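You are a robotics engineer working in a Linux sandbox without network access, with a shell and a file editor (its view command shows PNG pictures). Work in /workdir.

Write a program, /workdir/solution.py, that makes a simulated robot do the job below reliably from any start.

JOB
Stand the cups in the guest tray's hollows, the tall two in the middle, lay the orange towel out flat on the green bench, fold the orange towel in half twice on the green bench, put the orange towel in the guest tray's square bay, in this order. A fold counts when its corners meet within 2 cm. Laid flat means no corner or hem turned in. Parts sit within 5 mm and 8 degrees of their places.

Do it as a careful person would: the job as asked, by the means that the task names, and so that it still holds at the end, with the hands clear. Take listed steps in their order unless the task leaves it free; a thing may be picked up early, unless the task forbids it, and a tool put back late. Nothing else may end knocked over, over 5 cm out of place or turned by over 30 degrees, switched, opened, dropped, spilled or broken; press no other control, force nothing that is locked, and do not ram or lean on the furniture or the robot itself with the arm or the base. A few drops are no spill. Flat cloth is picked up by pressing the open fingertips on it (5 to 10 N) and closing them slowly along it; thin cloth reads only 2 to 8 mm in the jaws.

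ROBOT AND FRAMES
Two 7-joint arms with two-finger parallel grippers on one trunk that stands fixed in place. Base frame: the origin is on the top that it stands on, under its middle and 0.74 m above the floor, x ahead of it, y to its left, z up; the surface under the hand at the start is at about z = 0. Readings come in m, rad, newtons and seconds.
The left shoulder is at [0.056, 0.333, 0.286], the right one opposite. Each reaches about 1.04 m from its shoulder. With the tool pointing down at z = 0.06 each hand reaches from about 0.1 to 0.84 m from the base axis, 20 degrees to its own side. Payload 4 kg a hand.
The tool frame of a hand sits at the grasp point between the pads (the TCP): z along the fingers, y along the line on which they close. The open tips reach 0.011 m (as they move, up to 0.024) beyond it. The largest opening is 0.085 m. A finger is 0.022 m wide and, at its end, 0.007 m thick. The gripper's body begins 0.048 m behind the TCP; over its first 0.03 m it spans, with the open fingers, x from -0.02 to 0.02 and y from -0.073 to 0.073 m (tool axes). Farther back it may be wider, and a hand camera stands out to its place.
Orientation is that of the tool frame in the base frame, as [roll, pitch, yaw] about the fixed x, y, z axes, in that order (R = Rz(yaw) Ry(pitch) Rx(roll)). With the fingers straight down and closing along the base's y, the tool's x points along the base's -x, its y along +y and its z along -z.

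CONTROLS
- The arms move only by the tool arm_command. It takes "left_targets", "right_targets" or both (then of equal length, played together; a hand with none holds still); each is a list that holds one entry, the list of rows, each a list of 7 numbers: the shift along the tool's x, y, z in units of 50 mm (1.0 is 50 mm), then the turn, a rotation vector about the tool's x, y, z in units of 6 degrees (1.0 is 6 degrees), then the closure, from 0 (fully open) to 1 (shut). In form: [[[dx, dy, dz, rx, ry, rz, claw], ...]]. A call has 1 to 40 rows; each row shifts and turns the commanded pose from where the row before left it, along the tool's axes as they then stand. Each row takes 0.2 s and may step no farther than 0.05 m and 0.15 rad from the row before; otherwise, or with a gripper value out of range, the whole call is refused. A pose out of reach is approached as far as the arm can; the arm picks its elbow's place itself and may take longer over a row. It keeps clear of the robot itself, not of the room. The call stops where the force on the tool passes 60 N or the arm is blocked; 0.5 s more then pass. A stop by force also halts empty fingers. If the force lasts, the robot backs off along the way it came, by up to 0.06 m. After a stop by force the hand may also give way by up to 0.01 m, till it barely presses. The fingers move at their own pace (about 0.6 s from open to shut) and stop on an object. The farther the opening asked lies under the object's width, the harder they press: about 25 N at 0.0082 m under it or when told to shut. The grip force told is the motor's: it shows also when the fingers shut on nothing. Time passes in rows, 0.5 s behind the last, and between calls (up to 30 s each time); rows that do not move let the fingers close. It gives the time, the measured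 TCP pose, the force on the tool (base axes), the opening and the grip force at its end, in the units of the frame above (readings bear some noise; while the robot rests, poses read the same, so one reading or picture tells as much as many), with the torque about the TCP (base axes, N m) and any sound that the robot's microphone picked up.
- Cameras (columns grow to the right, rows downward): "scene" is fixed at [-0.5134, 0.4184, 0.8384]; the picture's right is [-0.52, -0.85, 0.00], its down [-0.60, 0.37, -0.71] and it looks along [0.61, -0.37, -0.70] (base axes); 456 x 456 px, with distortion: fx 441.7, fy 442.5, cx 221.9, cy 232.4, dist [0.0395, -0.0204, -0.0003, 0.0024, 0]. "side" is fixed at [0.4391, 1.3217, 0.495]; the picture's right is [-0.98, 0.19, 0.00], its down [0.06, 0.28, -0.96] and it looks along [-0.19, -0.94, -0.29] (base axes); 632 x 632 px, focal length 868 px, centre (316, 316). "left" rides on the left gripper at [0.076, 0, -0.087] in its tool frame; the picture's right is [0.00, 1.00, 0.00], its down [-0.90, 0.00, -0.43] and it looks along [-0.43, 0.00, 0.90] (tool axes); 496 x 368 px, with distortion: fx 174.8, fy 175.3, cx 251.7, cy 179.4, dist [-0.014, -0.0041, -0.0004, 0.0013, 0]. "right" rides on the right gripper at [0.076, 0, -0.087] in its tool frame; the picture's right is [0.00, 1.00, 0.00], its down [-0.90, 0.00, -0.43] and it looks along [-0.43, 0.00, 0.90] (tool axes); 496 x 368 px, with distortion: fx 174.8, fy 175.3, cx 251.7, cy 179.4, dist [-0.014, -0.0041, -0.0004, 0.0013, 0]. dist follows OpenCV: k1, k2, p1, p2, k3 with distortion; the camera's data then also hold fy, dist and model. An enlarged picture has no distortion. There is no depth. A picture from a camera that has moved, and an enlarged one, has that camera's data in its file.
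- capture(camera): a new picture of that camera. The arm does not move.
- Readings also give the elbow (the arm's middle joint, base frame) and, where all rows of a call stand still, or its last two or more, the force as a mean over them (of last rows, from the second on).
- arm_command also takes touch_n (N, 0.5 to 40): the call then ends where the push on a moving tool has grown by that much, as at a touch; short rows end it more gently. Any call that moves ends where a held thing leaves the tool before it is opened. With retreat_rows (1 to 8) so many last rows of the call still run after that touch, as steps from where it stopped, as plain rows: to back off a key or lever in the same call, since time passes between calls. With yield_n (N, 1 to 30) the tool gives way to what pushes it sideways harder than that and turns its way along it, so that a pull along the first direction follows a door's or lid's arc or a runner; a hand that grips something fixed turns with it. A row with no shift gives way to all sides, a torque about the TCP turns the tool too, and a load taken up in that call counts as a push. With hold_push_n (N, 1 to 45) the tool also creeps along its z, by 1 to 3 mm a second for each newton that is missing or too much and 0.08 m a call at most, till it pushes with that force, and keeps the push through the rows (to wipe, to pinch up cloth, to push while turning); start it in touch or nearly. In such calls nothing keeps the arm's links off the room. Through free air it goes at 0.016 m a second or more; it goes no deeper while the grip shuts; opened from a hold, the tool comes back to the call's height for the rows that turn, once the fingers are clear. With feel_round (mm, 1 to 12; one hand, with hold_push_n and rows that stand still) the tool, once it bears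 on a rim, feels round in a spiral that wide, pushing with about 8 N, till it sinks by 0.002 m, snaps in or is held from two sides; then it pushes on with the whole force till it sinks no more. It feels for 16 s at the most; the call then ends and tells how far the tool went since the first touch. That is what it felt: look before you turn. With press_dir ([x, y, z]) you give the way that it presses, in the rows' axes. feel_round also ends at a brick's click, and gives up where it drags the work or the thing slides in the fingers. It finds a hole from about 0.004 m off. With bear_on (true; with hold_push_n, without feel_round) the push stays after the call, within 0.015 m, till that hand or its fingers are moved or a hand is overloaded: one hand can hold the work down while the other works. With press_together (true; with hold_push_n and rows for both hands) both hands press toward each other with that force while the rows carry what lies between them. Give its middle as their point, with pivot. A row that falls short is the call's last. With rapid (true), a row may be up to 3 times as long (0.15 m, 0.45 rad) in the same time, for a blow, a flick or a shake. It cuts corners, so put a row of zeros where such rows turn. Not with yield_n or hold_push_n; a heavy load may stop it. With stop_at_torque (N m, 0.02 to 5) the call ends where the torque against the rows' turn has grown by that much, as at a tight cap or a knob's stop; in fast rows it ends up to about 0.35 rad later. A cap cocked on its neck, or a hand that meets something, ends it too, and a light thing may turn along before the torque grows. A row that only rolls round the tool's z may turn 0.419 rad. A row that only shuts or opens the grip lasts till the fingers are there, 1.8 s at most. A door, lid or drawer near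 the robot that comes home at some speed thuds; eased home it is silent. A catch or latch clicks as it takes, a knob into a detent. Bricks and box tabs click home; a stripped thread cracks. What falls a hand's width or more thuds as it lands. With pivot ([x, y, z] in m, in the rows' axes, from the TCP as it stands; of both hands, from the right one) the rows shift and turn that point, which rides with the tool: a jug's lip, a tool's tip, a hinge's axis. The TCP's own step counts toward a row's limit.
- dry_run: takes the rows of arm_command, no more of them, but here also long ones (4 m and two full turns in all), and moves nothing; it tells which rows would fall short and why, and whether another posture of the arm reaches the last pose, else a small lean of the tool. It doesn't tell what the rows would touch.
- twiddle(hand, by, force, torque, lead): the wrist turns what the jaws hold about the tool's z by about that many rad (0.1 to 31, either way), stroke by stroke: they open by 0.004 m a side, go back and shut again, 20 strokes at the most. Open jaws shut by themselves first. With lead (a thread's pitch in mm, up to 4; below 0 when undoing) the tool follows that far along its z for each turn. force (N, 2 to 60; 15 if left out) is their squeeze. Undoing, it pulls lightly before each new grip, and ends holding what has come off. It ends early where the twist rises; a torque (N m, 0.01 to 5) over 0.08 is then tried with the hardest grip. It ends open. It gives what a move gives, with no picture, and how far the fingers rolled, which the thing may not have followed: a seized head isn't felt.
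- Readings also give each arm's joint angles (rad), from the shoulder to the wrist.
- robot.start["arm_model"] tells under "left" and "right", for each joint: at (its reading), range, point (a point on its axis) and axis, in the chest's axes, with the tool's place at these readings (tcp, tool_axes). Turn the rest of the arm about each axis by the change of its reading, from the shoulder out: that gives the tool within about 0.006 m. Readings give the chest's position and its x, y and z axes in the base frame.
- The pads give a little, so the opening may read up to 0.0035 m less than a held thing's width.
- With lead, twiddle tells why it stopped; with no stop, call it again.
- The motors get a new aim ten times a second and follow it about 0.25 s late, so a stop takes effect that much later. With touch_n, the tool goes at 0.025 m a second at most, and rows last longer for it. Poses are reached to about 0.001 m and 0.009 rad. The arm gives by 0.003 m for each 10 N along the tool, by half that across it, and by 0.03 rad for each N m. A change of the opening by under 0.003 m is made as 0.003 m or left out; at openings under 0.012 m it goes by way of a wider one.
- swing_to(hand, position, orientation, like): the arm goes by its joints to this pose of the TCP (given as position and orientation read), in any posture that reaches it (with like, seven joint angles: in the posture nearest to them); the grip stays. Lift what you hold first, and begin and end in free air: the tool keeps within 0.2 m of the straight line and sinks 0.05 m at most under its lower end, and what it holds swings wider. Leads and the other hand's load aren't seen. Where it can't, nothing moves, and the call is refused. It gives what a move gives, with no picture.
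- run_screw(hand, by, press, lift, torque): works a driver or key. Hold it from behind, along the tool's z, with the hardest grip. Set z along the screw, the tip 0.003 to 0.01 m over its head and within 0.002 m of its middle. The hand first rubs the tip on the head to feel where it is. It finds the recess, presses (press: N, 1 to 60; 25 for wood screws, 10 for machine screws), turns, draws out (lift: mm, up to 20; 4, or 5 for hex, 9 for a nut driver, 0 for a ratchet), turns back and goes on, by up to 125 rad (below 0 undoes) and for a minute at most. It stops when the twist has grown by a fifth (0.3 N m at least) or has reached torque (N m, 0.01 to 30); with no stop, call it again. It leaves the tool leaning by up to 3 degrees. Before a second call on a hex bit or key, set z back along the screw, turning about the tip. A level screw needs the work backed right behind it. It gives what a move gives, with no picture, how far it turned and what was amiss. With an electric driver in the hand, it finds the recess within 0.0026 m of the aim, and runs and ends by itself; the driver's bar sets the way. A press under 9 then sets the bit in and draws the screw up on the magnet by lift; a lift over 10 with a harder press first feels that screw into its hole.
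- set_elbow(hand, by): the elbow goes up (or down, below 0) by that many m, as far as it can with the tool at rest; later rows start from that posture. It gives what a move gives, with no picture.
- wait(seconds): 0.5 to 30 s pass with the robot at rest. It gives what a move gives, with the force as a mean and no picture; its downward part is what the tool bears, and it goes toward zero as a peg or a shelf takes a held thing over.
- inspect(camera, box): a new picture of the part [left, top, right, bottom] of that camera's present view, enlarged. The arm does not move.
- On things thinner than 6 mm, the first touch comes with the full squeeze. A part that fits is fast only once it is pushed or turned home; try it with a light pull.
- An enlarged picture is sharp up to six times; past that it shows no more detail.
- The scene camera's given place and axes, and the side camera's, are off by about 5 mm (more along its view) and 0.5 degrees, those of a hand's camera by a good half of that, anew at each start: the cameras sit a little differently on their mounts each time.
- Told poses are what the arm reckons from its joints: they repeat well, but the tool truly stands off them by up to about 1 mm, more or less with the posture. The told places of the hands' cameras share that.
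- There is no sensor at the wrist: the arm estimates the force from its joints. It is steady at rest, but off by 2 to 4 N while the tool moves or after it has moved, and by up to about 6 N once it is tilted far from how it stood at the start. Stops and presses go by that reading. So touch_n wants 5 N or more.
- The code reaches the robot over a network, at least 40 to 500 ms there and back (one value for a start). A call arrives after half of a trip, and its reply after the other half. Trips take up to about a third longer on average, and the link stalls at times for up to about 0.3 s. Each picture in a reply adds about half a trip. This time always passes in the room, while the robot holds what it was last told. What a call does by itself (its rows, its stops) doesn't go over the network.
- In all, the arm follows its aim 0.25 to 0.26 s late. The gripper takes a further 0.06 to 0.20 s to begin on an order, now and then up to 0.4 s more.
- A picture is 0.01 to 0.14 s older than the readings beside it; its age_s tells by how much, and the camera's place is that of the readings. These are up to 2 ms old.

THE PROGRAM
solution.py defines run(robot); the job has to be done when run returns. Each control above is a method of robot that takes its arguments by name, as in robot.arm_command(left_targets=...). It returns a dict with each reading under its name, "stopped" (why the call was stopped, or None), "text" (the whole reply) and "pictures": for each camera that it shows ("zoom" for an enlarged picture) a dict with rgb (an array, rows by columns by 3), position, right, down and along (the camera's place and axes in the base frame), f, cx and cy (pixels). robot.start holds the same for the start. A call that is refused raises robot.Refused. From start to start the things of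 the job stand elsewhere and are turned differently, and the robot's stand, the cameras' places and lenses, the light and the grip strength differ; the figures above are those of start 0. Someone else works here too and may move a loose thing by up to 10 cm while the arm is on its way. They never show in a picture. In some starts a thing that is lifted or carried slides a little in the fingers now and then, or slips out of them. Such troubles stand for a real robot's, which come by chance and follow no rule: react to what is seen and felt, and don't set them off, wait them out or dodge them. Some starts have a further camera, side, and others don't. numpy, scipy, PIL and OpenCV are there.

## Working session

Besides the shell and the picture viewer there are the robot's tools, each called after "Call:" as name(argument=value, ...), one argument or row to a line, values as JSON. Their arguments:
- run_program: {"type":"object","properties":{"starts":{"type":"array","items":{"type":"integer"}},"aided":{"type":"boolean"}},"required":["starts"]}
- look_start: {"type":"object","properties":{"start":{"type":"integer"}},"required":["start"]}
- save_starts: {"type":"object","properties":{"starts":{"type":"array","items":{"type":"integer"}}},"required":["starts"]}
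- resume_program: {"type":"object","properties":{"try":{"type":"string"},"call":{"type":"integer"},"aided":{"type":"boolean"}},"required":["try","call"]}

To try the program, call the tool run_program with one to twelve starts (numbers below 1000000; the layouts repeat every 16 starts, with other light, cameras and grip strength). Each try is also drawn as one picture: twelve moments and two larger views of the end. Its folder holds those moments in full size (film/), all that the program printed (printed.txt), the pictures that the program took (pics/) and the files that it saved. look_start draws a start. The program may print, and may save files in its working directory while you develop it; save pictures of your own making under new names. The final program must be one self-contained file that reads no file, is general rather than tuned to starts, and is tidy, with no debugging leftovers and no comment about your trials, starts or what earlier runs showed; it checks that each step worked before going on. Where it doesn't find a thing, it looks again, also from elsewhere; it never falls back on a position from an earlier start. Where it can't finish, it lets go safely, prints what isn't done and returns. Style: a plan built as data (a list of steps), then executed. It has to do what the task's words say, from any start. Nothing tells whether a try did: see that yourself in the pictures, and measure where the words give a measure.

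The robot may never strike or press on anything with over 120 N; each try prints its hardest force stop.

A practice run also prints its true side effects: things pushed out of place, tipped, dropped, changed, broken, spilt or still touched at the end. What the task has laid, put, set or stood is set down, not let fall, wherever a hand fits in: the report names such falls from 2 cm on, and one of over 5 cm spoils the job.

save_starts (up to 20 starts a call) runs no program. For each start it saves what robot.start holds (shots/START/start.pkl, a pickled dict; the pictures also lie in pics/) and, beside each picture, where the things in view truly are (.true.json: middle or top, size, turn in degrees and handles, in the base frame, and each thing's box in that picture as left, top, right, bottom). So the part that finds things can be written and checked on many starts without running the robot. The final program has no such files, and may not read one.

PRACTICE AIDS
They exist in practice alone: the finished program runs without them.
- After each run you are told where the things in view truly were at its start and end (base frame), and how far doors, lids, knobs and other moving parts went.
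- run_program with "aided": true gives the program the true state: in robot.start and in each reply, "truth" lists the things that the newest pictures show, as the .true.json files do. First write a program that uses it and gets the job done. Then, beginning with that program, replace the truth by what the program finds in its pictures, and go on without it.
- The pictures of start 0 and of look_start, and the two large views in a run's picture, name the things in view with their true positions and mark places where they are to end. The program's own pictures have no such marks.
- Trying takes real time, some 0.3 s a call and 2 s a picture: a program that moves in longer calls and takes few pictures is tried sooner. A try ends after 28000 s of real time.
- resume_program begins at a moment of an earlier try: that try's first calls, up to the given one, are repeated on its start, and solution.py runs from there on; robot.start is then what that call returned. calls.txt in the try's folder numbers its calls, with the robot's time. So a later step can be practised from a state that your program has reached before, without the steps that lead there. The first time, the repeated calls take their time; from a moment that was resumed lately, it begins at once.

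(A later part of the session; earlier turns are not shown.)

View /workdir/tmp/m_scene.png

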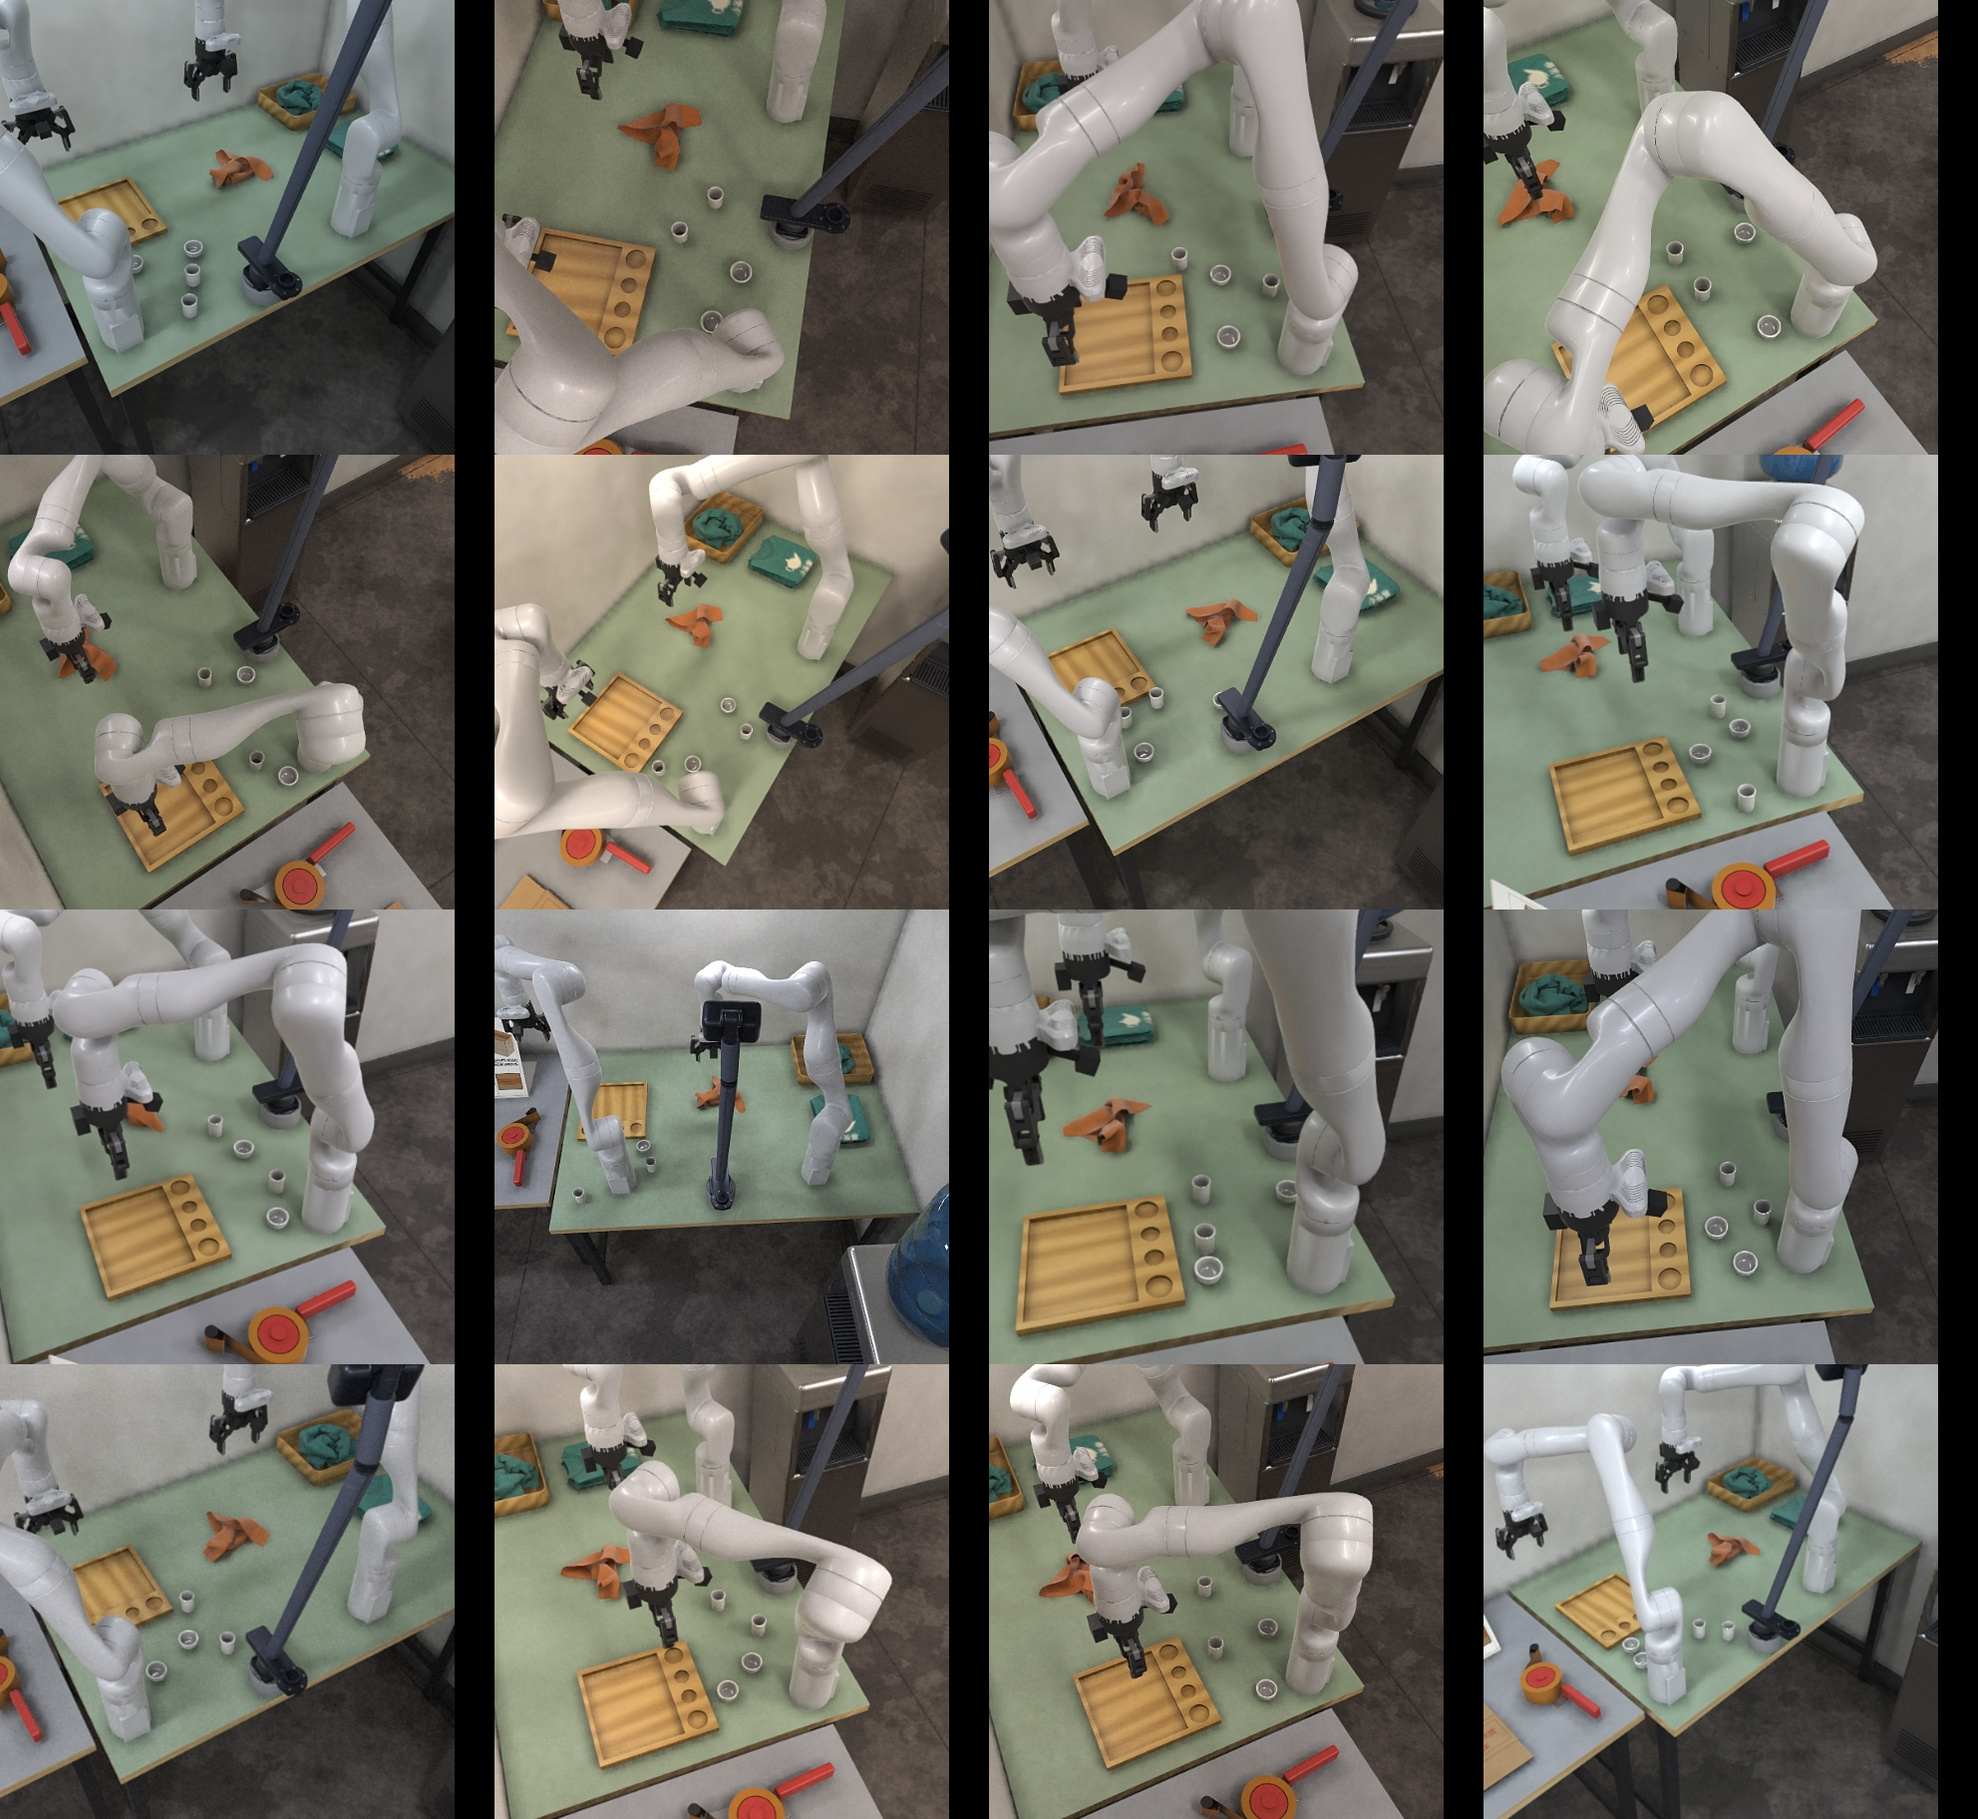

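View /workdir/tmp/m_right.png

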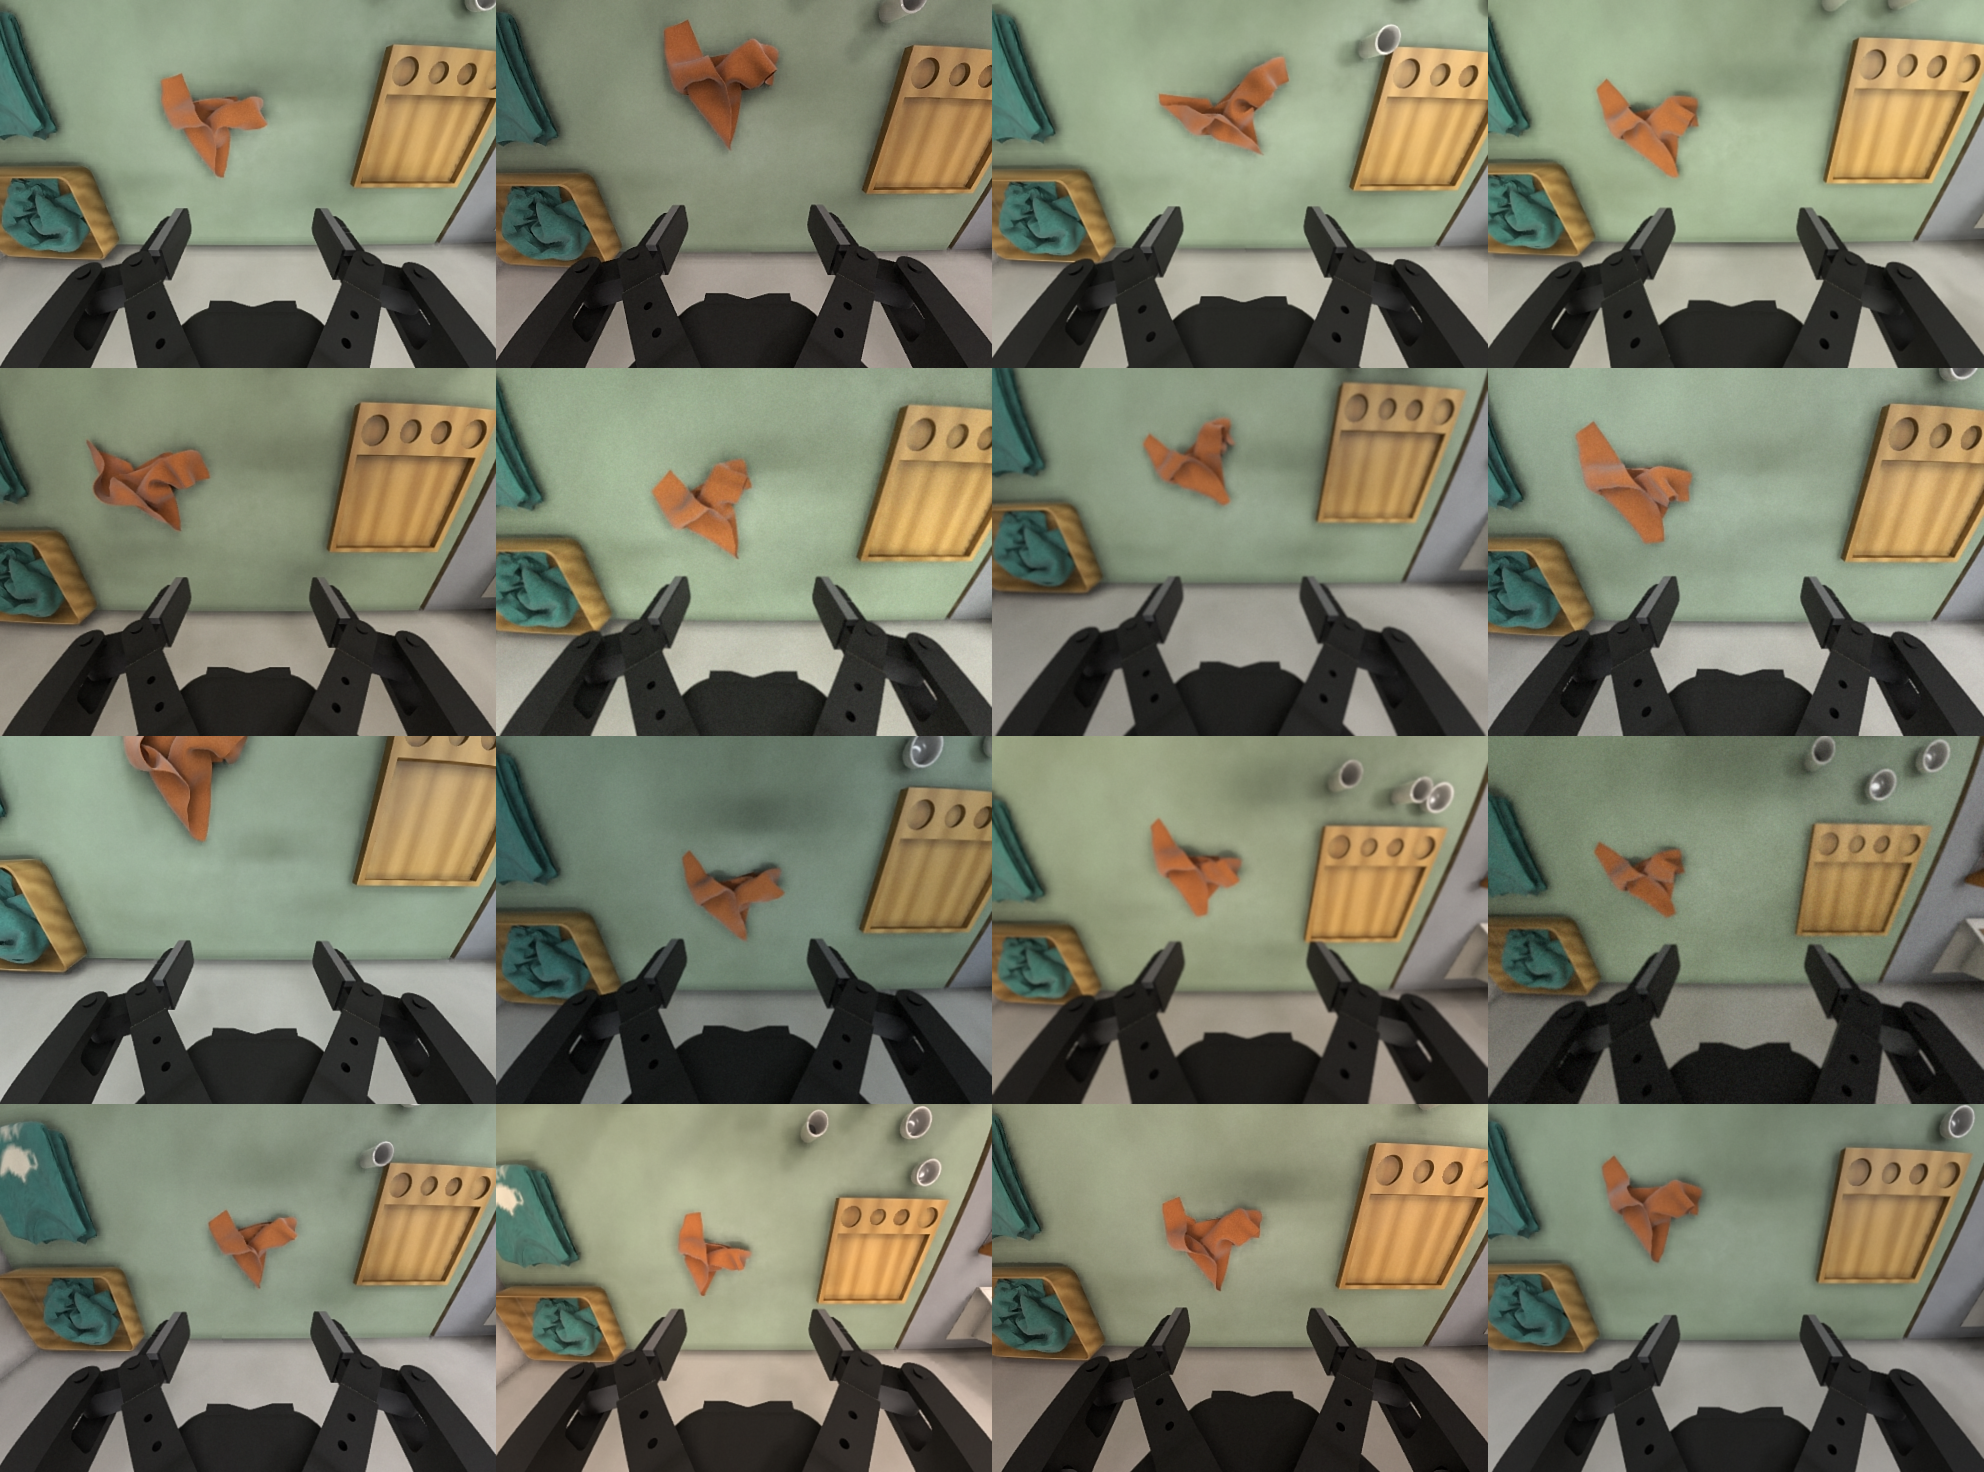

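```bash
cd /workdir; cat > tmp/truth.py <<'E'
import json,glob,sys
def truth(s):
    out=[];seen=set()
    for f in sorted(glob.glob(f'/workdir/shots/{s}/pics/*.true.json')):
        for t in json.load(open(f))['things']:
            k=(t['name'],str(t.get('centre',t.get('top'))))
            if k not in seen: seen.add(k); out.append(t)
    return out
if __name__=='__main__':
  for s in range(16):
    print('---',s)
    T=truth(s)
    print(' cups',[(t['name'][0],t['centre'][:2]) for t in T if 'cup' in t['name']], set((t['name'][0],*t['size']) for t in T if 'cup' in t['name']))
    for t in T:
        if 'cup' in t['name']: continue
        if 'towel' in t['name']: print('  ',t['name'],t.get('centre'),t.get('own_corners'),t.get('lies_open'),t.get('top_z'))
        else: print('  ',t['name'],t.get('centre',t.get('top')),t['size'],t['yaw'])
E
python3 tmp/truth.py
```

```text
--- 0
 cups [('l', [0.213, 0.237]), ('t', [0.025, 0.18]), ('t', [0.1, 0.132]), ('l', [0.183, 0.085])] {('t', 0.036, 0.036, 0.05), ('l', 0.048, 0.048, 0.028)}
   orange towel [0.408, -0.195, 0.019] [[0.423, -0.109, 0.002], [0.378, -0.175, 0.001], [0.329, -0.248, 0.001], [0.531, -0.185, 0.01]] 0.24 0.061
   green bench [0.345, -0.195, 0.0] [1.18, 0.78] -90.0
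   guest tray's square bay [0.452, 0.23, 0.006] [0.22, 0.18] -90.0
   guest tray [0.42, 0.23, 0.009] [0.244, 0.264, 0.018] -90.0
   red tape gun [0.254, 0.552, 0.029] [0.307, 0.125, 0.058] 5.0
--- 1
 cups [('l', [0.133, 0.248]), ('t', [0.181, -0.034]), ('t', [0.242, 0.065]), ('l', [0.092, 0.129])] {('t', 0.036, 0.036, 0.05), ('l', 0.048, 0.048, 0.028)}
   orange towel [0.336, -0.192, 0.019] [[0.345, -0.106, 0.002], [0.309, -0.172, 0.001], [0.254, -0.239, 0.002], [0.456, -0.179, 0.016]] 0.23 0.065
   green bench [0.345, -0.195, 0.0] [1.18, 0.78] -90.0
   guest tray's square bay [0.452, 0.23, 0.006] [0.22, 0.18] -90.0
   guest tray [0.42, 0.23, 0.009] [0.244, 0.264, 0.018] -90.0
   red tape gun [0.254, 0.552, 0.029] [0.307, 0.125, 0.058] 5.0
--- 2
 cups [('l', [0.198, 0.125]), ('t', [0.091, 0.174]), ('t', [0.287, 0.072]), ('l', [0.204, 0.282])] {('t', 0.036, 0.036, 0.05), ('l', 0.048, 0.048, 0.028)}
   orange towel [0.385, -0.156, 0.018] [[0.338, -0.055, 0.001], [0.353, -0.145, 0.001], [0.357, -0.294, 0.002], [0.469, -0.095, 0.021]] 0.23 0.066
   green bench [0.345, -0.195, 0.0] [1.18, 0.78] -90.0
   guest tray's square bay [0.452, 0.23, 0.006] [0.22, 0.18] -90.0
   guest tray [0.42, 0.23, 0.009] [0.244, 0.264, 0.018] -90.0
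   red tape gun [0.254, 0.552, 0.029] [0.307, 0.125, 0.058] 5.0
--- 3
 cups [('l', [0.157, 0.306]), ('t', [0.23, 0.166]), ('t', [0.235, 0.059]), ('l', [0.072, 0.091])] {('t', 0.036, 0.036, 0.05), ('l', 0.048, 0.048, 0.028)}
   orange towel [0.428, -0.257, 0.017] [[0.43, -0.169, 0.003], [0.402, -0.239, 0.001], [0.343, -0.33, 0.004], [0.536, -0.221, 0.013]] 0.25 0.052
   green bench [0.345, -0.195, 0.0] [1.18, 0.78] -90.0
   guest tray's square bay [0.452, 0.23, 0.006] [0.22, 0.18] -90.0
   guest tray [0.42, 0.23, 0.009] [0.244, 0.264, 0.018] -90.0
   red tape gun [0.253, 0.552, 0.029] [0.307, 0.125, 0.058] 5.0
   leaflet [0.603, 0.775, 0.133] [0.42, 0.193, 0.265] -90.0
--- 4
 cups [('l', [0.155, 0.342]), ('t', [0.181, 0.006]), ('t', [0.198, 0.269]), ('l', [0.084, 0.056])] {('t', 0.036, 0.036, 0.05), ('l', 0.048, 0.048, 0.028)}
   orange towel [0.407, -0.25, 0.018] [[0.402, -0.143, 0.001], [0.374, -0.229, 0.001], [0.336, -0.345, 0.019], [0.503, -0.209, 0.019]] 0.24 0.07
   green bench [0.345, -0.195, 0.0] [1.18, 0.78] -90.0
   guest tray's square bay [0.452, 0.23, 0.006] [0.22, 0.18] -90.0
   guest tray [0.42, 0.23, 0.009] [0.244, 0.264, 0.018] -90.0
   red tape gun [0.253, 0.552, 0.029] [0.307, 0.125, 0.058] 5.0
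--- 5
 cups [('l', [0.167, 0.231]), ('t', [0.241, 0.295]), ('t', [0.087, 0.063]), ('l', [0.18, 0.015])] {('t', 0.036, 0.036, 0.05), ('l', 0.048, 0.048, 0.028)}
   orange towel [0.436, -0.2, 0.017] [[0.408, -0.12, 0.002], [0.406, -0.193, 0.001], [0.377, -0.263, 0.002], [0.547, -0.145, 0.017]] 0.24 0.058
   green bench [0.345, -0.195, 0.0] [1.18, 0.78] -90.0
   guest tray's square bay [0.452, 0.23, 0.006] [0.22, 0.18] -90.0
   guest tray [0.42, 0.23, 0.009] [0.244, 0.264, 0.018] -90.0
   red tape gun [0.253, 0.552, 0.029] [0.307, 0.125, 0.058] 5.0
--- 6
 cups [('l', [0.107, -0.014]), ('t', [0.186, 0.227]), ('t', [0.198, 0.129]), ('l', [0.073, 0.232])] {('t', 0.036, 0.036, 0.05), ('l', 0.048, 0.048, 0.028)}
   orange towel [0.369, -0.172, 0.018] [[0.337, -0.09, 0.007], [0.342, -0.167, 0.001], [0.315, -0.268, 0.002], [0.453, -0.103, 0.011]] 0.24 0.063
   green bench [0.295, -0.195, 0.0] [1.18, 0.78] -90.0
   guest tray's square bay [0.402, 0.23, 0.006] [0.22, 0.18] -90.0
   guest tray [0.37, 0.23, 0.009] [0.244, 0.264, 0.018] -90.0
--- 7
 cups [('l', [0.118, 0.148]), ('t', [0.139, 0.065]), ('t', [0.193, 0.358]), ('l', [0.233, 0.195])] {('t', 0.036, 0.036, 0.05), ('l', 0.048, 0.048, 0.028)}
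   orange towel [0.408, -0.29, 0.015] [[0.433, -0.204, 0.003], [0.386, -0.268, 0.001], [0.307, -0.343, 0.002], [0.514, -0.266, 0.001]] 0.25 0.058
   green bench [0.345, -0.195, 0.0] [1.18, 0.78] -90.0
   guest tray's square bay [0.452, 0.23, 0.006] [0.22, 0.18] -90.0
   guest tray [0.42, 0.23, 0.009] [0.244, 0.264, 0.018] -90.0
   red tape gun [0.253, 0.552, 0.029] [0.307, 0.125, 0.058] 5.0
--- 8
 cups [('l', [0.143, 0.087]), ('t', [0.12, 0.219]), ('t', [0.179, -0.005]), ('l', [0.161, 0.307])] {('t', 0.036, 0.036, 0.05), ('l', 0.048, 0.048, 0.028)}
   orange towel [0.356, -0.185, 0.018] [[0.305, -0.062, 0.001], [0.328, -0.16, 0.001], [0.296, -0.224, 0.001], [0.478, -0.173, 0.006]] 0.25 0.067
   green bench [0.345, -0.195, 0.0] [1.18, 0.78] -90.0
   guest tray's square bay [0.452, 0.23, 0.006] [0.22, 0.18] -90.0
   guest tray [0.42, 0.23, 0.009] [0.244, 0.264, 0.018] -90.0
   red tape gun [0.254, 0.552, 0.029] [0.307, 0.125, 0.058] 5.0
--- 9
 cups [('l', [0.191, 0.261]), ('t', [0.0, 0.462]), ('t', [0.106, 0.231]), ('l', [0.168, 0.39])] {('t', 0.036, 0.036, 0.05), ('l', 0.048, 0.048, 0.028)}
   orange towel [0.414, -0.021, 0.017] [[0.418, 0.065, 0.002], [0.388, -0.004, 0.001], [0.332, -0.101, 0.004], [0.522, 0.005, 0.018]] 0.23 0.051
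   green bench [0.295, -0.045, 0.0] [1.18, 0.78] -90.0
   guest tray's square bay [0.402, 0.38, 0.006] [0.22, 0.18] -90.0
   red tape gun [0.204, 0.702, 0.029] [0.307, 0.125, 0.058] 5.0
   guest tray [0.37, 0.38, 0.009] [0.244, 0.264, 0.018] -90.0
   leaflet [0.554, 0.925, 0.133] [0.42, 0.193, 0.265] -90.0
--- 10
 cups [('l', [0.24, 0.305]), ('t', [0.233, 0.245]), ('t', [0.215, 0.121]), ('l', [0.048, 0.151])] {('t', 0.036, 0.036, 0.05), ('l', 0.048, 0.048, 0.028)}
   orange towel [0.375, -0.149, 0.015] [[0.401, -0.065, 0.002], [0.353, -0.127, 0.001], [0.272, -0.215, 0.001], [0.48, -0.139, 0.002]] 0.24 0.05
   green bench [0.345, -0.195, 0.0] [1.18, 0.78] -90.0
   guest tray's square bay [0.452, 0.23, 0.006] [0.22, 0.18] -90.0
   guest tray [0.42, 0.23, 0.009] [0.244, 0.264, 0.018] -90.0
--- 11
 cups [('l', [0.223, 0.268]), ('t', [0.183, 0.14]), ('t', [0.124, 0.246]), ('l', [0.176, 0.352])] {('t', 0.036, 0.036, 0.05), ('l', 0.048, 0.048, 0.028)}
   orange towel [0.395, -0.206, 0.016] [[0.389, -0.121, 0.002], [0.363, -0.194, 0.001], [0.32, -0.302, 0.004], [0.495, -0.159, 0.002]] 0.25 0.055
   green bench [0.345, -0.145, 0.0] [1.18, 0.78] -90.0
   guest tray's square bay [0.452, 0.28, 0.006] [0.22, 0.18] -90.0
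   guest tray [0.42, 0.28, 0.009] [0.244, 0.264, 0.018] -90.0
   red tape gun [0.254, 0.602, 0.029] [0.307, 0.125, 0.058] 5.0
--- 12
 cups [('l', [0.135, 0.227]), ('t', [0.118, 0.045]), ('t', [0.281, 0.069]), ('l', [0.179, 0.119])] {('t', 0.036, 0.036, 0.05), ('l', 0.048, 0.048, 0.028)}
   orange towel [0.443, -0.153, 0.02] [[0.441, -0.059, 0.002], [0.41, -0.131, 0.001], [0.374, -0.216, 0.001], [0.563, -0.137, 0.011]] 0.23 0.074
   green bench [0.345, -0.195, 0.0] [1.18, 0.78] -90.0
   guest tray's square bay [0.452, 0.23, 0.006] [0.22, 0.18] -90.0
   guest tray [0.42, 0.23, 0.009] [0.244, 0.264, 0.018] -90.0
   red tape gun [0.254, 0.552, 0.029] [0.307, 0.125, 0.058] 5.0
--- 13
 cups [('l', [0.24, 0.276]), ('t', [0.108, 0.136]), ('t', [0.174, 0.03]), ('l', [0.16, 0.224])] {('t', 0.036, 0.036, 0.05), ('l', 0.048, 0.048, 0.028)}
   orange towel [0.418, -0.179, 0.018] [[0.454, -0.099, 0.002], [0.402, -0.154, 0.001], [0.318, -0.194, 0.003], [0.532, -0.206, 0.01]] 0.22 0.061
   green bench [0.345, -0.195, 0.0] [1.18, 0.78] -90.0
   guest tray's square bay [0.452, 0.23, 0.006] [0.22, 0.18] -90.0
   guest tray [0.42, 0.23, 0.009] [0.244, 0.264, 0.018] -90.0
   red tape gun [0.254, 0.552, 0.029] [0.307, 0.125, 0.058] 5.0
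--- 14
 cups [('l', [0.164, 0.329]), ('t', [0.222, 0.184]), ('t', [0.168, 0.004]), ('l', [0.08, 0.18])] {('t', 0.036, 0.036, 0.05), ('l', 0.048, 0.048, 0.028)}
   orange towel [0.441, -0.165, 0.018] [[0.443, -0.073, 0.003], [0.412, -0.139, 0.001], [0.368, -0.224, 0.004], [0.56, -0.156, 0.016]] 0.24 0.07
   green bench [0.345, -0.195, 0.0] [1.18, 0.78] -90.0
   guest tray's square bay [0.452, 0.23, 0.006] [0.22, 0.18] -90.0
   guest tray [0.42, 0.23, 0.009] [0.244, 0.264, 0.018] -90.0
   red tape gun [0.253, 0.552, 0.029] [0.307, 0.125, 0.058] 5.0
--- 15
 cups [('l', [0.245, 0.298]), ('t', [0.085, 0.063]), ('t', [0.151, 0.117]), ('l', [0.176, 0.314])] {('t', 0.036, 0.036, 0.05), ('l', 0.048, 0.048, 0.028)}
   orange towel [0.383, -0.254, 0.018] [[0.402, -0.169, 0.003], [0.361, -0.23, 0.001], [0.295, -0.314, 0.004], [0.503, -0.266, 0.013]] 0.23 0.059
   green bench [0.345, -0.195, 0.0] [1.18, 0.78] -90.0
   guest tray's square bay [0.452, 0.23, 0.006] [0.22, 0.18] -90.0
   guest tray [0.42, 0.23, 0.009] [0.244, 0.264, 0.018] -90.0
   red tape gun [0.254, 0.552, 0.029] [0.307, 0.125, 0.058] 5.0
   leaflet [0.604, 0.775, 0.133] [0.42, 0.193, 0.265] -90.0
```

```bash
cd /workdir; mkdir -p dev; cat > dev/lib0.py <<'E'
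import numpy as np, cv2, time, pickle
from scipy.spatial.transform import Rotation as Rot, Slerp
HANDS=('left','right')
def Rz(a): return Rot.from_euler('z',a).as_matrix()
def down(yaw=0.0,tilt=0.0):
    """fingers down; camera looks toward heading yaw; tilt>0 swings the fingertips toward the heading"""
    return Rz(yaw)@Rot.from_euler('y',-tilt).as_matrix()@np.diag([-1.,1.,-1.])
class Bot:
    def __init__(s,robot):
        s.robot=robot; s.r=dict(robot.start); s.claw={h:(0.0 if s.r[h+'_width']>0.08 else 1.0 if s.r[h+'_width']<0.012 else 1-s.r[h+'_width']/0.085) for h in HANDS}; s.n=0
    def upd(s,r,tag=''):
        s.r.update(r); s.n+=1
        print(s.n,tag,'t',r.get('t'),'stop',r.get('stopped'),'pics',list(r.get('pictures',{})),*[f"| {h[0]} {np.round(s.r[h+'_position'],4).tolist()} F{s.r[h+'_force']} w{s.r[h+'_width']} g{s.r[h+'_gripper_force']}" for h in HANDS],'real %.1f'%(time.time()%10000),flush=True)
        return r
    def pos(s,h): return np.array(s.r[h+'_position'],float)
    def R(s,h): return Rot.from_euler('xyz',s.r[h+'_orientation']).as_matrix()
    def rows(s,h,poses):
        p,R=s.pos(h),s.R(h); out=[]
        for q,Q,c in poses:
            out.append([*(R.T@(q-p)/0.05),*(Rot.from_matrix(R.T@Q).as_rotvec()/np.radians(6)),float(c)])
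            p,R=q,Q
        return [[float(v) for v in r] for r in out]
    def path(s,ways,step=0.04,turn=0.13,**kw):
        """ways: {hand:[(p,R,claw),...]}"""
        hs=list(ways); cur={h:(s.pos(h),s.R(h),s.claw[h]) for h in hs}; poses={h:[] for h in hs}
        for k in range(len(ways[hs[0]])):
            tg={}; n=1
            for h in hs:
                w=ways[h][k]; w=tuple(w)+(None,)*(3-len(w))
                tg[h]=(cur[h][0] if w[0] is None else np.array(w[0],float),cur[h][1] if w[1] is None else w[1],cur[h][2] if w[2] is None else w[2])
                n=max(n,np.linalg.norm(tg[h][0]-cur[h][0])/step,Rot.from_matrix(cur[h][1].T@tg[h][1]).magnitude()/turn)
            n=int(np.ceil(n-1e-6))
            for h in hs:
                rv=Rot.from_matrix(cur[h][1].T@tg[h][1]).as_rotvec()
                for i in range(1,n+1):
                    f=i/n
                    poses[h].append((cur[h][0]+f*(tg[h][0]-cur[h][0]),cur[h][1]@Rot.from_rotvec(f*rv).as_matrix(),cur[h][2]+f*(tg[h][2]-cur[h][2])))
                cur[h]=tg[h]
        N=len(poses[hs[0]])
        for i in range(0,N,40):
            r=s.upd(s.robot.arm_command(**{h+'_targets':[s.rows(h,poses[h][i:i+40])] for h in hs},**kw),'path')
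            if r['stopped']: break
        for h in hs: s.claw[h]=cur[h][2]
        return r
    def go(s,h,p=None,R=None,c=None,**kw): return s.path({h:[(p,R,c)]},**kw)
    def cap(s,cam): return s.upd(s.robot.capture(camera=cam),'cap')['pictures'][cam]
    def zoom(s,cam,box): return s.upd(s.robot.inspect(camera=cam,box=[int(b) for b in box]),'zoom')['pictures']['zoom']
def project(c,P):
    d=np.atleast_2d(P)-c['position']; z=d@c['along']; x=d@c['right']/z; y=d@c['down']/z
    if c.get('dist') is not None:
        k1,k2,p1,p2,k3=c['dist']; r2=x*x+y*y; k=1+k1*r2+k2*r2*r2+k3*r2**3
        x,y=x*k+2*p1*x*y+p2*(r2+2*x*x),y*k+p1*(r2+2*y*y)+2*p2*x*y
    return np.stack([c['cx']+c['f']*x,c['cy']+c.get('fy',c['f'])*y],-1)
def things(r,name): return [t for t in r.get('truth',[]) if name in t['name']]
E
cat > dev/e1.py <<'E'
def run(robot):
    b=Bot(robot)
    print(robot.start.get('truth'))
    tw=things(robot.start,'towel')[0]; c=np.array(tw['centre'])
    r=b.path({'right':[([c[0],c[1],0.2],down())],'left':[([0.42,0.23,0.2],down())]})
    print(r['text']); print(list(r))
    p=b.cap('right'); u=project(p,c)[0]
    z=b.zoom('right',[u[0]-100,u[1]-100,u[0]+100,u[1]+100]); print({k:(v if k!='rgb' else v.shape) for k,v in z.items()})
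    z=b.zoom('right',[u[0]-40,u[1]-40,u[0]+40,u[1]+40]); print({k:(v if k!='rgb' else v.shape) for k,v in z.items()})
    z=b.zoom('left',[140,10,360,110]); print({k:(v if k!='rgb' else v.shape) for k,v in z.items()})
    z=b.zoom('left',[0,0,496,368]); print({k:(v if k!='rgb' else v.shape) for k,v in z.items()})
    r=robot.dry_run(left_targets=[b.rows('left',[(np.array([0.025,0.18,0.05]),down(0),0)])]); print(r)
    r=robot.dry_run(left_targets=[b.rows('left',[(np.array([0.073,0.232,0.02]),down(0),0)])]); print(r)
    r=robot.dry_run(right_targets=[b.rows('right',[(np.array([0.073,0.232,0.02]),down(1.5),0)])]); print(r)
    r=robot.wait(seconds=5); b.upd(r,'wait')
E
cat dev/lib0.py dev/e1.py > solution.py
```

```text
(no output)
```

Call:
run_program(
  starts=[0],
  aided=true,
)

```text
start 0: the program ran to its end; ended at 12 s after 10 calls; force stops 0; side effects: none; picture: runs/002_start0/film.png
truly, at the start (base frame, m): low tasting cup middle [0.213, 0.237, 0.014], turned -147.0 degrees; tall aroma cup middle [0.025, 0.18, 0.025], turned -79.0 degrees; tall aroma cup middle [0.1, 0.132, 0.025], turned 3.0 degrees; low tasting cup middle [0.183, 0.085, 0.014], turned -44.0 degrees; orange towel middle [0.408, -0.195, 0.019], its own corners [[0.423, -0.109, 0.002], [0.378, -0.175, 0.001], [0.329, -0.248, 0.001], [0.531, -0.185, 0.01]], 24% lying open; green bench top [0.345, -0.195, 0.0], turned -90.0 degrees; guest tray's square bay top [0.452, 0.23, 0.006], turned -90.0 degrees; guest tray middle [0.42, 0.23, 0.009], turned -90.0 degrees; red tape gun middle [0.254, 0.552, 0.029], turned 5.0 degrees
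truly, at the end (base frame, m): low tasting cup middle [0.213, 0.237, 0.014], turned -147.0 degrees; tall aroma cup middle [0.025, 0.18, 0.025], turned -79.0 degrees; tall aroma cup middle [0.1, 0.132, 0.025], turned 3.0 degrees; low tasting cup middle [0.183, 0.085, 0.014], turned -44.0 degrees; orange towel middle [0.408, -0.195, 0.019], its own corners [[0.423, -0.109, 0.002], [0.378, -0.175, 0.001], [0.329, -0.248, 0.001], [0.531, -0.185, 0.01]], 24% lying open; green bench top [0.345, -0.195, 0.0], turned -90.0 degrees; guest tray's square bay top [0.452, 0.23, 0.006], turned -90.0 degrees; guest tray middle [0.42, 0.23, 0.009], turned -90.0 degrees; red tape gun middle [0.254, 0.552, 0.029], turned 5.0 degrees
quare bay", 'top': [0.452, 0.23, 0.006], 'size': [0.22, 0.18], 'yaw': -90.0}, {'name': 'guest tray', 'centre': [0.42, 0.23, 0.009], 'size': [0.244, 0.264, 0.018], 'yaw': -90.0, 'tilt': 0, 'foot_top_z': [0.0, 0.018]}, {'name': 'red tape gun', 'centre': [0.254, 0.552, 0.029], 'size': [0.307, 0.125, 0.058], 'yaw': 5.0, 'tilt': 0, 'foot_top_z': [0.0, 0.058], 'handles': [[0.162, 0.527, 0.029]]}], 'pictures': {}}
{'stopped': None, 'text': 'right hand would fall short: row 1 (row 1: the arm would meet the other arm; short by 0.012 m and 0.035 rad; no clear posture reaches the last pose from here; it does with the tool turned by [0.192, 0.175, 0.0] rad about the base axes)', 'right hand would fall short': 'row 1 (row 1: the arm would meet the other arm; short by 0.012 m and 0.035 rad; no clear posture reaches the last pose from here; it does with the tool turned by [0.192, 0.175, 0.0] rad about the base axes)', 'truth': [{'name': 'low tasting cup', 'centre': [0.213, 0.237, 0.014], 'size': [0.048, 0.048, 0.028], 'yaw': -147.0, 'tilt': 0, 'foot_top_z': [0.0, 0.028]},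 {'name': 'tall aroma cup', 'centre': [0.025, 0.18, 0.025], 'size': [0.036, 0.036, 0.05], 'yaw': -79.0, 'tilt': 0, 'foot_top_z': [0.0, 0.05]}, {'name': 'tall aroma cup', 'centre': [0.1, 0.132, 0.025], 'size': [0.036, 0.036, 0.05], 'yaw': 3.0, 'tilt': 0, 'foot_top_z': [0.0, 0.05]}, {'name': 'low tasting cup', 'centre': [0.183, 0.085, 0.014], 'size': [0.048, 0.048, 0.028], 'yaw': -44.0, 'tilt': 0, 'foot_top_z': [0.0, 0.028]}, {'name': 'orange towel', 'centre': [0.408, -0.195, 0.019], 'corners': [[0.329, -0.248, 0.001], [0.371, -0.287, 0.018], [0.531, -0.185, 0.01], [0.412, -0.095, 0.037]], 'top_z': 0.061, 'own_corners': [[0.423, -0.109, 0.002], [0.378, -0.175, 0.001], [0.329, -0.248, 0.001], [0.531, -0.185, 0.01]], 'lies_open': 0.24}, {'name': 'green bench', 'top': [0.345, -0.195, 0.0], 'size': [1.18, 0.78], 'yaw': -90.0}, {'name': "guest tray's square bay", 'top': [0.452, 0.23, 0.006], 'size': [0.22, 0.18], 'yaw': -90.0}, {'name': 'guest tray', 'centre': [0.42, 0.23, 0.009], 'size': [0.244, 0.264, 0.018], 'yaw': -90.0, 'tilt': 0, 'foot_top_z': [0.0, 0.018]}, {'name': 'red tape gun', 'centre': [0.254, 0.552, 0.029], 'size': [0.307, 0.125, 0.058], 'yaw': 5.0, 'tilt': 0, 'foot_top_z': [0.0, 0.058], 'handles': [[0.162, 0.527, 0.029]]}], 'pictures': {}}
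7 wait t 11.3 stop None pics [] | l [0.4199, 0.2299, 0.2004] F[0.1, 0.5, -1.1] w0.085 g0.1 | r [0.4082, -0.1951, 0.2] F[0.7, 0.0, 0.8] w0.085 g0.1 real 9703.1
```

```bash
cd /workdir; ls -R runs/002_start0; cut -c1-420 runs/002_start0/printed.txt; cat runs/002_start0/calls.txt | cut -c1-200
```

```text
runs/002_start0:
calls.txt
film
film.png
pics
printed.txt
solution.py

runs/002_start0/film:
00_0s.png
01_0s.png
02_5s.png
03_5s.png
04_5s.png
05_5s.png
06_11s.png
07_11s.png
08_11s.png
09_11s.png
10_12s.png
11_12s.png

runs/002_start0/pics:
000_left.json
000_left.png
000_right.json
000_right.png
000_scene.json
000_scene.png
000_side.json
000_side.png
002_right.json
002_right.png
003_zoom.json
003_zoom.png
004_zoom.json
004_zoom.png
005_zoom.json
005_zoom.png
006_zoom.json
006_zoom.png
[{'name': 'low tasting cup', 'centre': [0.213, 0.237, 0.014], 'size': [0.048, 0.048, 0.028], 'yaw': -147.0, 'tilt': 0, 'foot_top_z': [0.0, 0.028]}, {'name': 'tall aroma cup', 'centre': [0.025, 0.18, 0.025], 'size': [0.036, 0.036, 0.05], 'yaw': -79.0, 'tilt': 0, 'foot_top_z': [0.0, 0.05]}, {'name': 'tall aroma cup', 'centre': [0.1, 0.132, 0.025], 'size': [0.036, 0.036, 0.05], 'yaw': 3.0, 'tilt': 0, 'foot_top_z': [0.0,
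1 path t 1.5 stop None pics [] | l [0.42, 0.2295, 0.2001] F[0.0, 0.3, -1.3] w0.085 g0.0 | r [0.408, -0.1956, 0.1999] F[0.6, 0.1, -0.5] w0.085 g0.1 real 9689.5
t: 1.5
left_position: [0.42, 0.2295, 0.2001]
left_orientation: [3.139, 0.0, -3.14]
left_force: [0.0, 0.3, -1.3]
left_torque: [-0.09, -0.11, -0.07]
left_width: 0.085
left_gripper_force: 0.0
left_joint angles: [-0.576, 0.632, -1.302, 1.876, 0.668, 1.169, 2.175]
left_elbow: [0.259, 0.4711, 0.6289]
right_position: [0.408, -0.1956, 0.1999]
right_orientation: [3.14, -0.002, 3.14]
right_force: [0.6, 0.1, -0.5]
right_torque: [-0.04, 0.05, 0.07]
right_width: 0.085
right_gripper_force: 0.1
right_joint angles: [-0.131, 0.351, -0.646, 1.888, 0.248, 0.983, 2.517]
right_elbow: [0.199, -0.3549, 0.682]
left joints allow a turn about the tool's z of: [1.396, -6.109]
right joints allow a turn about the tool's z of: [6.283, -1.571]
chest position: [0.0001, -0.0001, 0.2858]
chest axes: [[1.0, -0.0001, 0.0], [0.0001, 1.0, 0.0], [0.0, 0.0, 1.0]]
['stopped', 'text', 't', 'left_position', 'left_orientation', 'left_force', 'left_torque', 'left_width', 'left_gripper_force', 'left_joint angles', 'left_elbow', 'right_position', 'right_orientation', 'right_force', 'right_torque', 'right_width', 'right_gripper_force', 'right_joint angles', 'right_elbow', "left joints allow a turn about the tool's z of", "right joints allow a turn about the tool's z of", 'chest posit
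2 cap t None stop None pics ['right'] | l [0.42, 0.2295, 0.2001] F[0.0, 0.3, -1.3] w0.085 g0.0 | r [0.408, -0.1956, 0.1999] F[0.6, 0.1, -0.5] w0.085 g0.1 real 9690.7
3 zoom t None stop None pics ['zoom'] | l [0.42, 0.2295, 0.2001] F[0.0, 0.3, -1.3] w0.085 g0.0 | r [0.408, -0.1956, 0.1999] F[0.6, 0.1, -0.5] w0.085 g0.1 real 9691.9
{'position': array([ 0.3317, -0.1953,  0.2862]), 'right': array([0.0012, 1.    , 0.0014]), 'down': array([ 0.9028, -0.0018,  0.4301]), 'along': array([ 4.301e-01,  7.000e-04, -9.028e-01]), 'f': 318.5, 'cx': 249.9, 'cy': 240.9, 'age_s': 0.043, 'rgb': (369, 496, 3)}
4 zoom t None stop None pics ['zoom'] | l [0.42, 0.2295, 0.2001] F[0.0, 0.3, -1.3] w0.085 g0.0 | r [0.408, -0.1956, 0.1999] F[0.6, 0.1, -0.5] w0.085 g0.1 real 9693.2
{'position': array([ 0.3317, -0.1953,  0.2862]), 'right': array([0.0012, 1.    , 0.0014]), 'down': array([ 0.9028, -0.0018,  0.4301]), 'along': array([ 4.301e-01,  7.000e-04, -9.028e-01]), 'f': 805.4, 'cx': 251.5, 'cy': 324.4, 'age_s': 0.036, 'rgb': (369, 496, 3)}
5 zoom t None stop None pics ['zoom'] | l [0.42, 0.2295, 0.2001] F[0.0, 0.3, -1.3] w0.085 g0.0 | r [0.408, -0.1956, 0.1999] F[0.6, 0.1, -0.5] w0.085 g0.1 real 9694.3
{'position': array([0.3433, 0.2298, 0.2859]), 'right': array([-1.3e-03,  1.0e+00,  3.0e-04]), 'down': array([0.9018, 0.0011, 0.4322]), 'along': array([ 4.322e-01,  9.000e-04, -9.018e-01]), 'f': 383.5, 'cx': 253.0, 'cy': 451.2, 'age_s': 0.039, 'rgb': (369, 496, 3)}
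6 zoom t None stop None pics ['zoom'] | l [0.42, 0.2295, 0.2001] F[0.0, 0.3, -1.3] w0.085 g0.0 | r [0.408, -0.1956, 0.1999] F[0.6, 0.1, -0.5] w0.085 g0.1 real 9695.6
{'position': array([0.3433, 0.2298, 0.286 ]), 'right': array([-1.4e-03,  1.0e+00,  3.0e-04]), 'down': array([0.9017, 0.0011, 0.4323]), 'along': array([ 4.323e-01,  9.000e-04, -9.017e-01]), 'f': 150.5, 'cx': 257.7, 'cy': 177.2, 'age_s': 0.042, 'rgb': (369, 496, 3)}
{'stopped': None, 'text': 'left hand would fall short: row 1 (row 1: joint 4 at its end (1 is at the shoulder); short by 0.187 m and 0.0 rad; no clear posture reaches the last pose from here; it does with the tool turned by [0.262, 0.0, 0.0] rad about the base axes)', 'left hand would fall short': 'row 1 (row 1: joint 4 at its end (1 is at the shoulder); short by 0.187 m and 0.0 rad; no clear posture reaches the last
{'stopped': None, 'text': 'left hand would fall short: row 1 (row 1: joint 4 at its end (1 is at the shoulder); short by 0.179 m and 0.0 rad; no clear posture reaches the last pose from here)', 'left hand would fall short': 'row 1 (row 1: joint 4 at its end (1 is at the shoulder); short by 0.179 m and 0.0 rad; no clear posture reaches the last pose from here)', 'truth': [{'name': 'low tasting cup', 'centre': [0.213, 
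{'stopped': None, 'text': 'right hand would fall short: row 1 (row 1: the arm would meet the other arm; short by 0.012 m and 0.035 rad; no clear posture reaches the last pose from here; it does with the tool turned by [0.192, 0.175, 0.0] rad about the base axes)', 'right hand would fall short': 'row 1 (row 1: the arm would meet the other arm; short by 0.012 m and 0.035 rad; no clear posture reaches the last pose from
7 wait t 11.3 stop None pics [] | l [0.4199, 0.2299, 0.2004] F[0.1, 0.5, -1.1] w0.085 g0.1 | r [0.4082, -0.1951, 0.2] F[0.7, 0.0, 0.8] w0.085 g0.1 real 9703.1
1 1.5 s arm_command
2 1.9 s capture
3 2.4 s inspect
4 3.0 s inspect
5 3.6 s inspect
6 4.1 s inspect
7 4.7 s dry_run
8 5.1 s dry_run
9 5.5 s dry_run
10 11.3 s wait
```

```bash
cd /workdir; cat > dev/mont.py <<'E'
import sys
from PIL import Image, ImageDraw
def mont(out,files,cols=3,scale=1.0):
    ims=[Image.open(f).convert('RGB') for f in files]
    ims=[im.resize((int(im.width*scale),int(im.height*scale)),Image.LANCZOS) for im in ims]
    w=max(i.width for i in ims);h=max(i.height for i in ims)
    cols=min(cols,len(ims))
    M=Image.new('RGB',(w*cols,h*((len(ims)+cols-1)//cols)))
    for i,im in enumerate(ims):
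        ImageDraw.Draw(im).text((3,3),files[i].split('/')[-1][:-4],fill=(255,255,0))
        M.paste(im,((i%cols)*w,(i//cols)*h))
    M.save(out)
if __name__=='__main__':
    mont('/workdir/tmp/m.png',sys.argv[3:],int(sys.argv[1]),float(sys.argv[2]))
E
python3 dev/mont.py 2 1.3 runs/002_start0/pics/00[3-6]*.png
```

```text
(no output)
```

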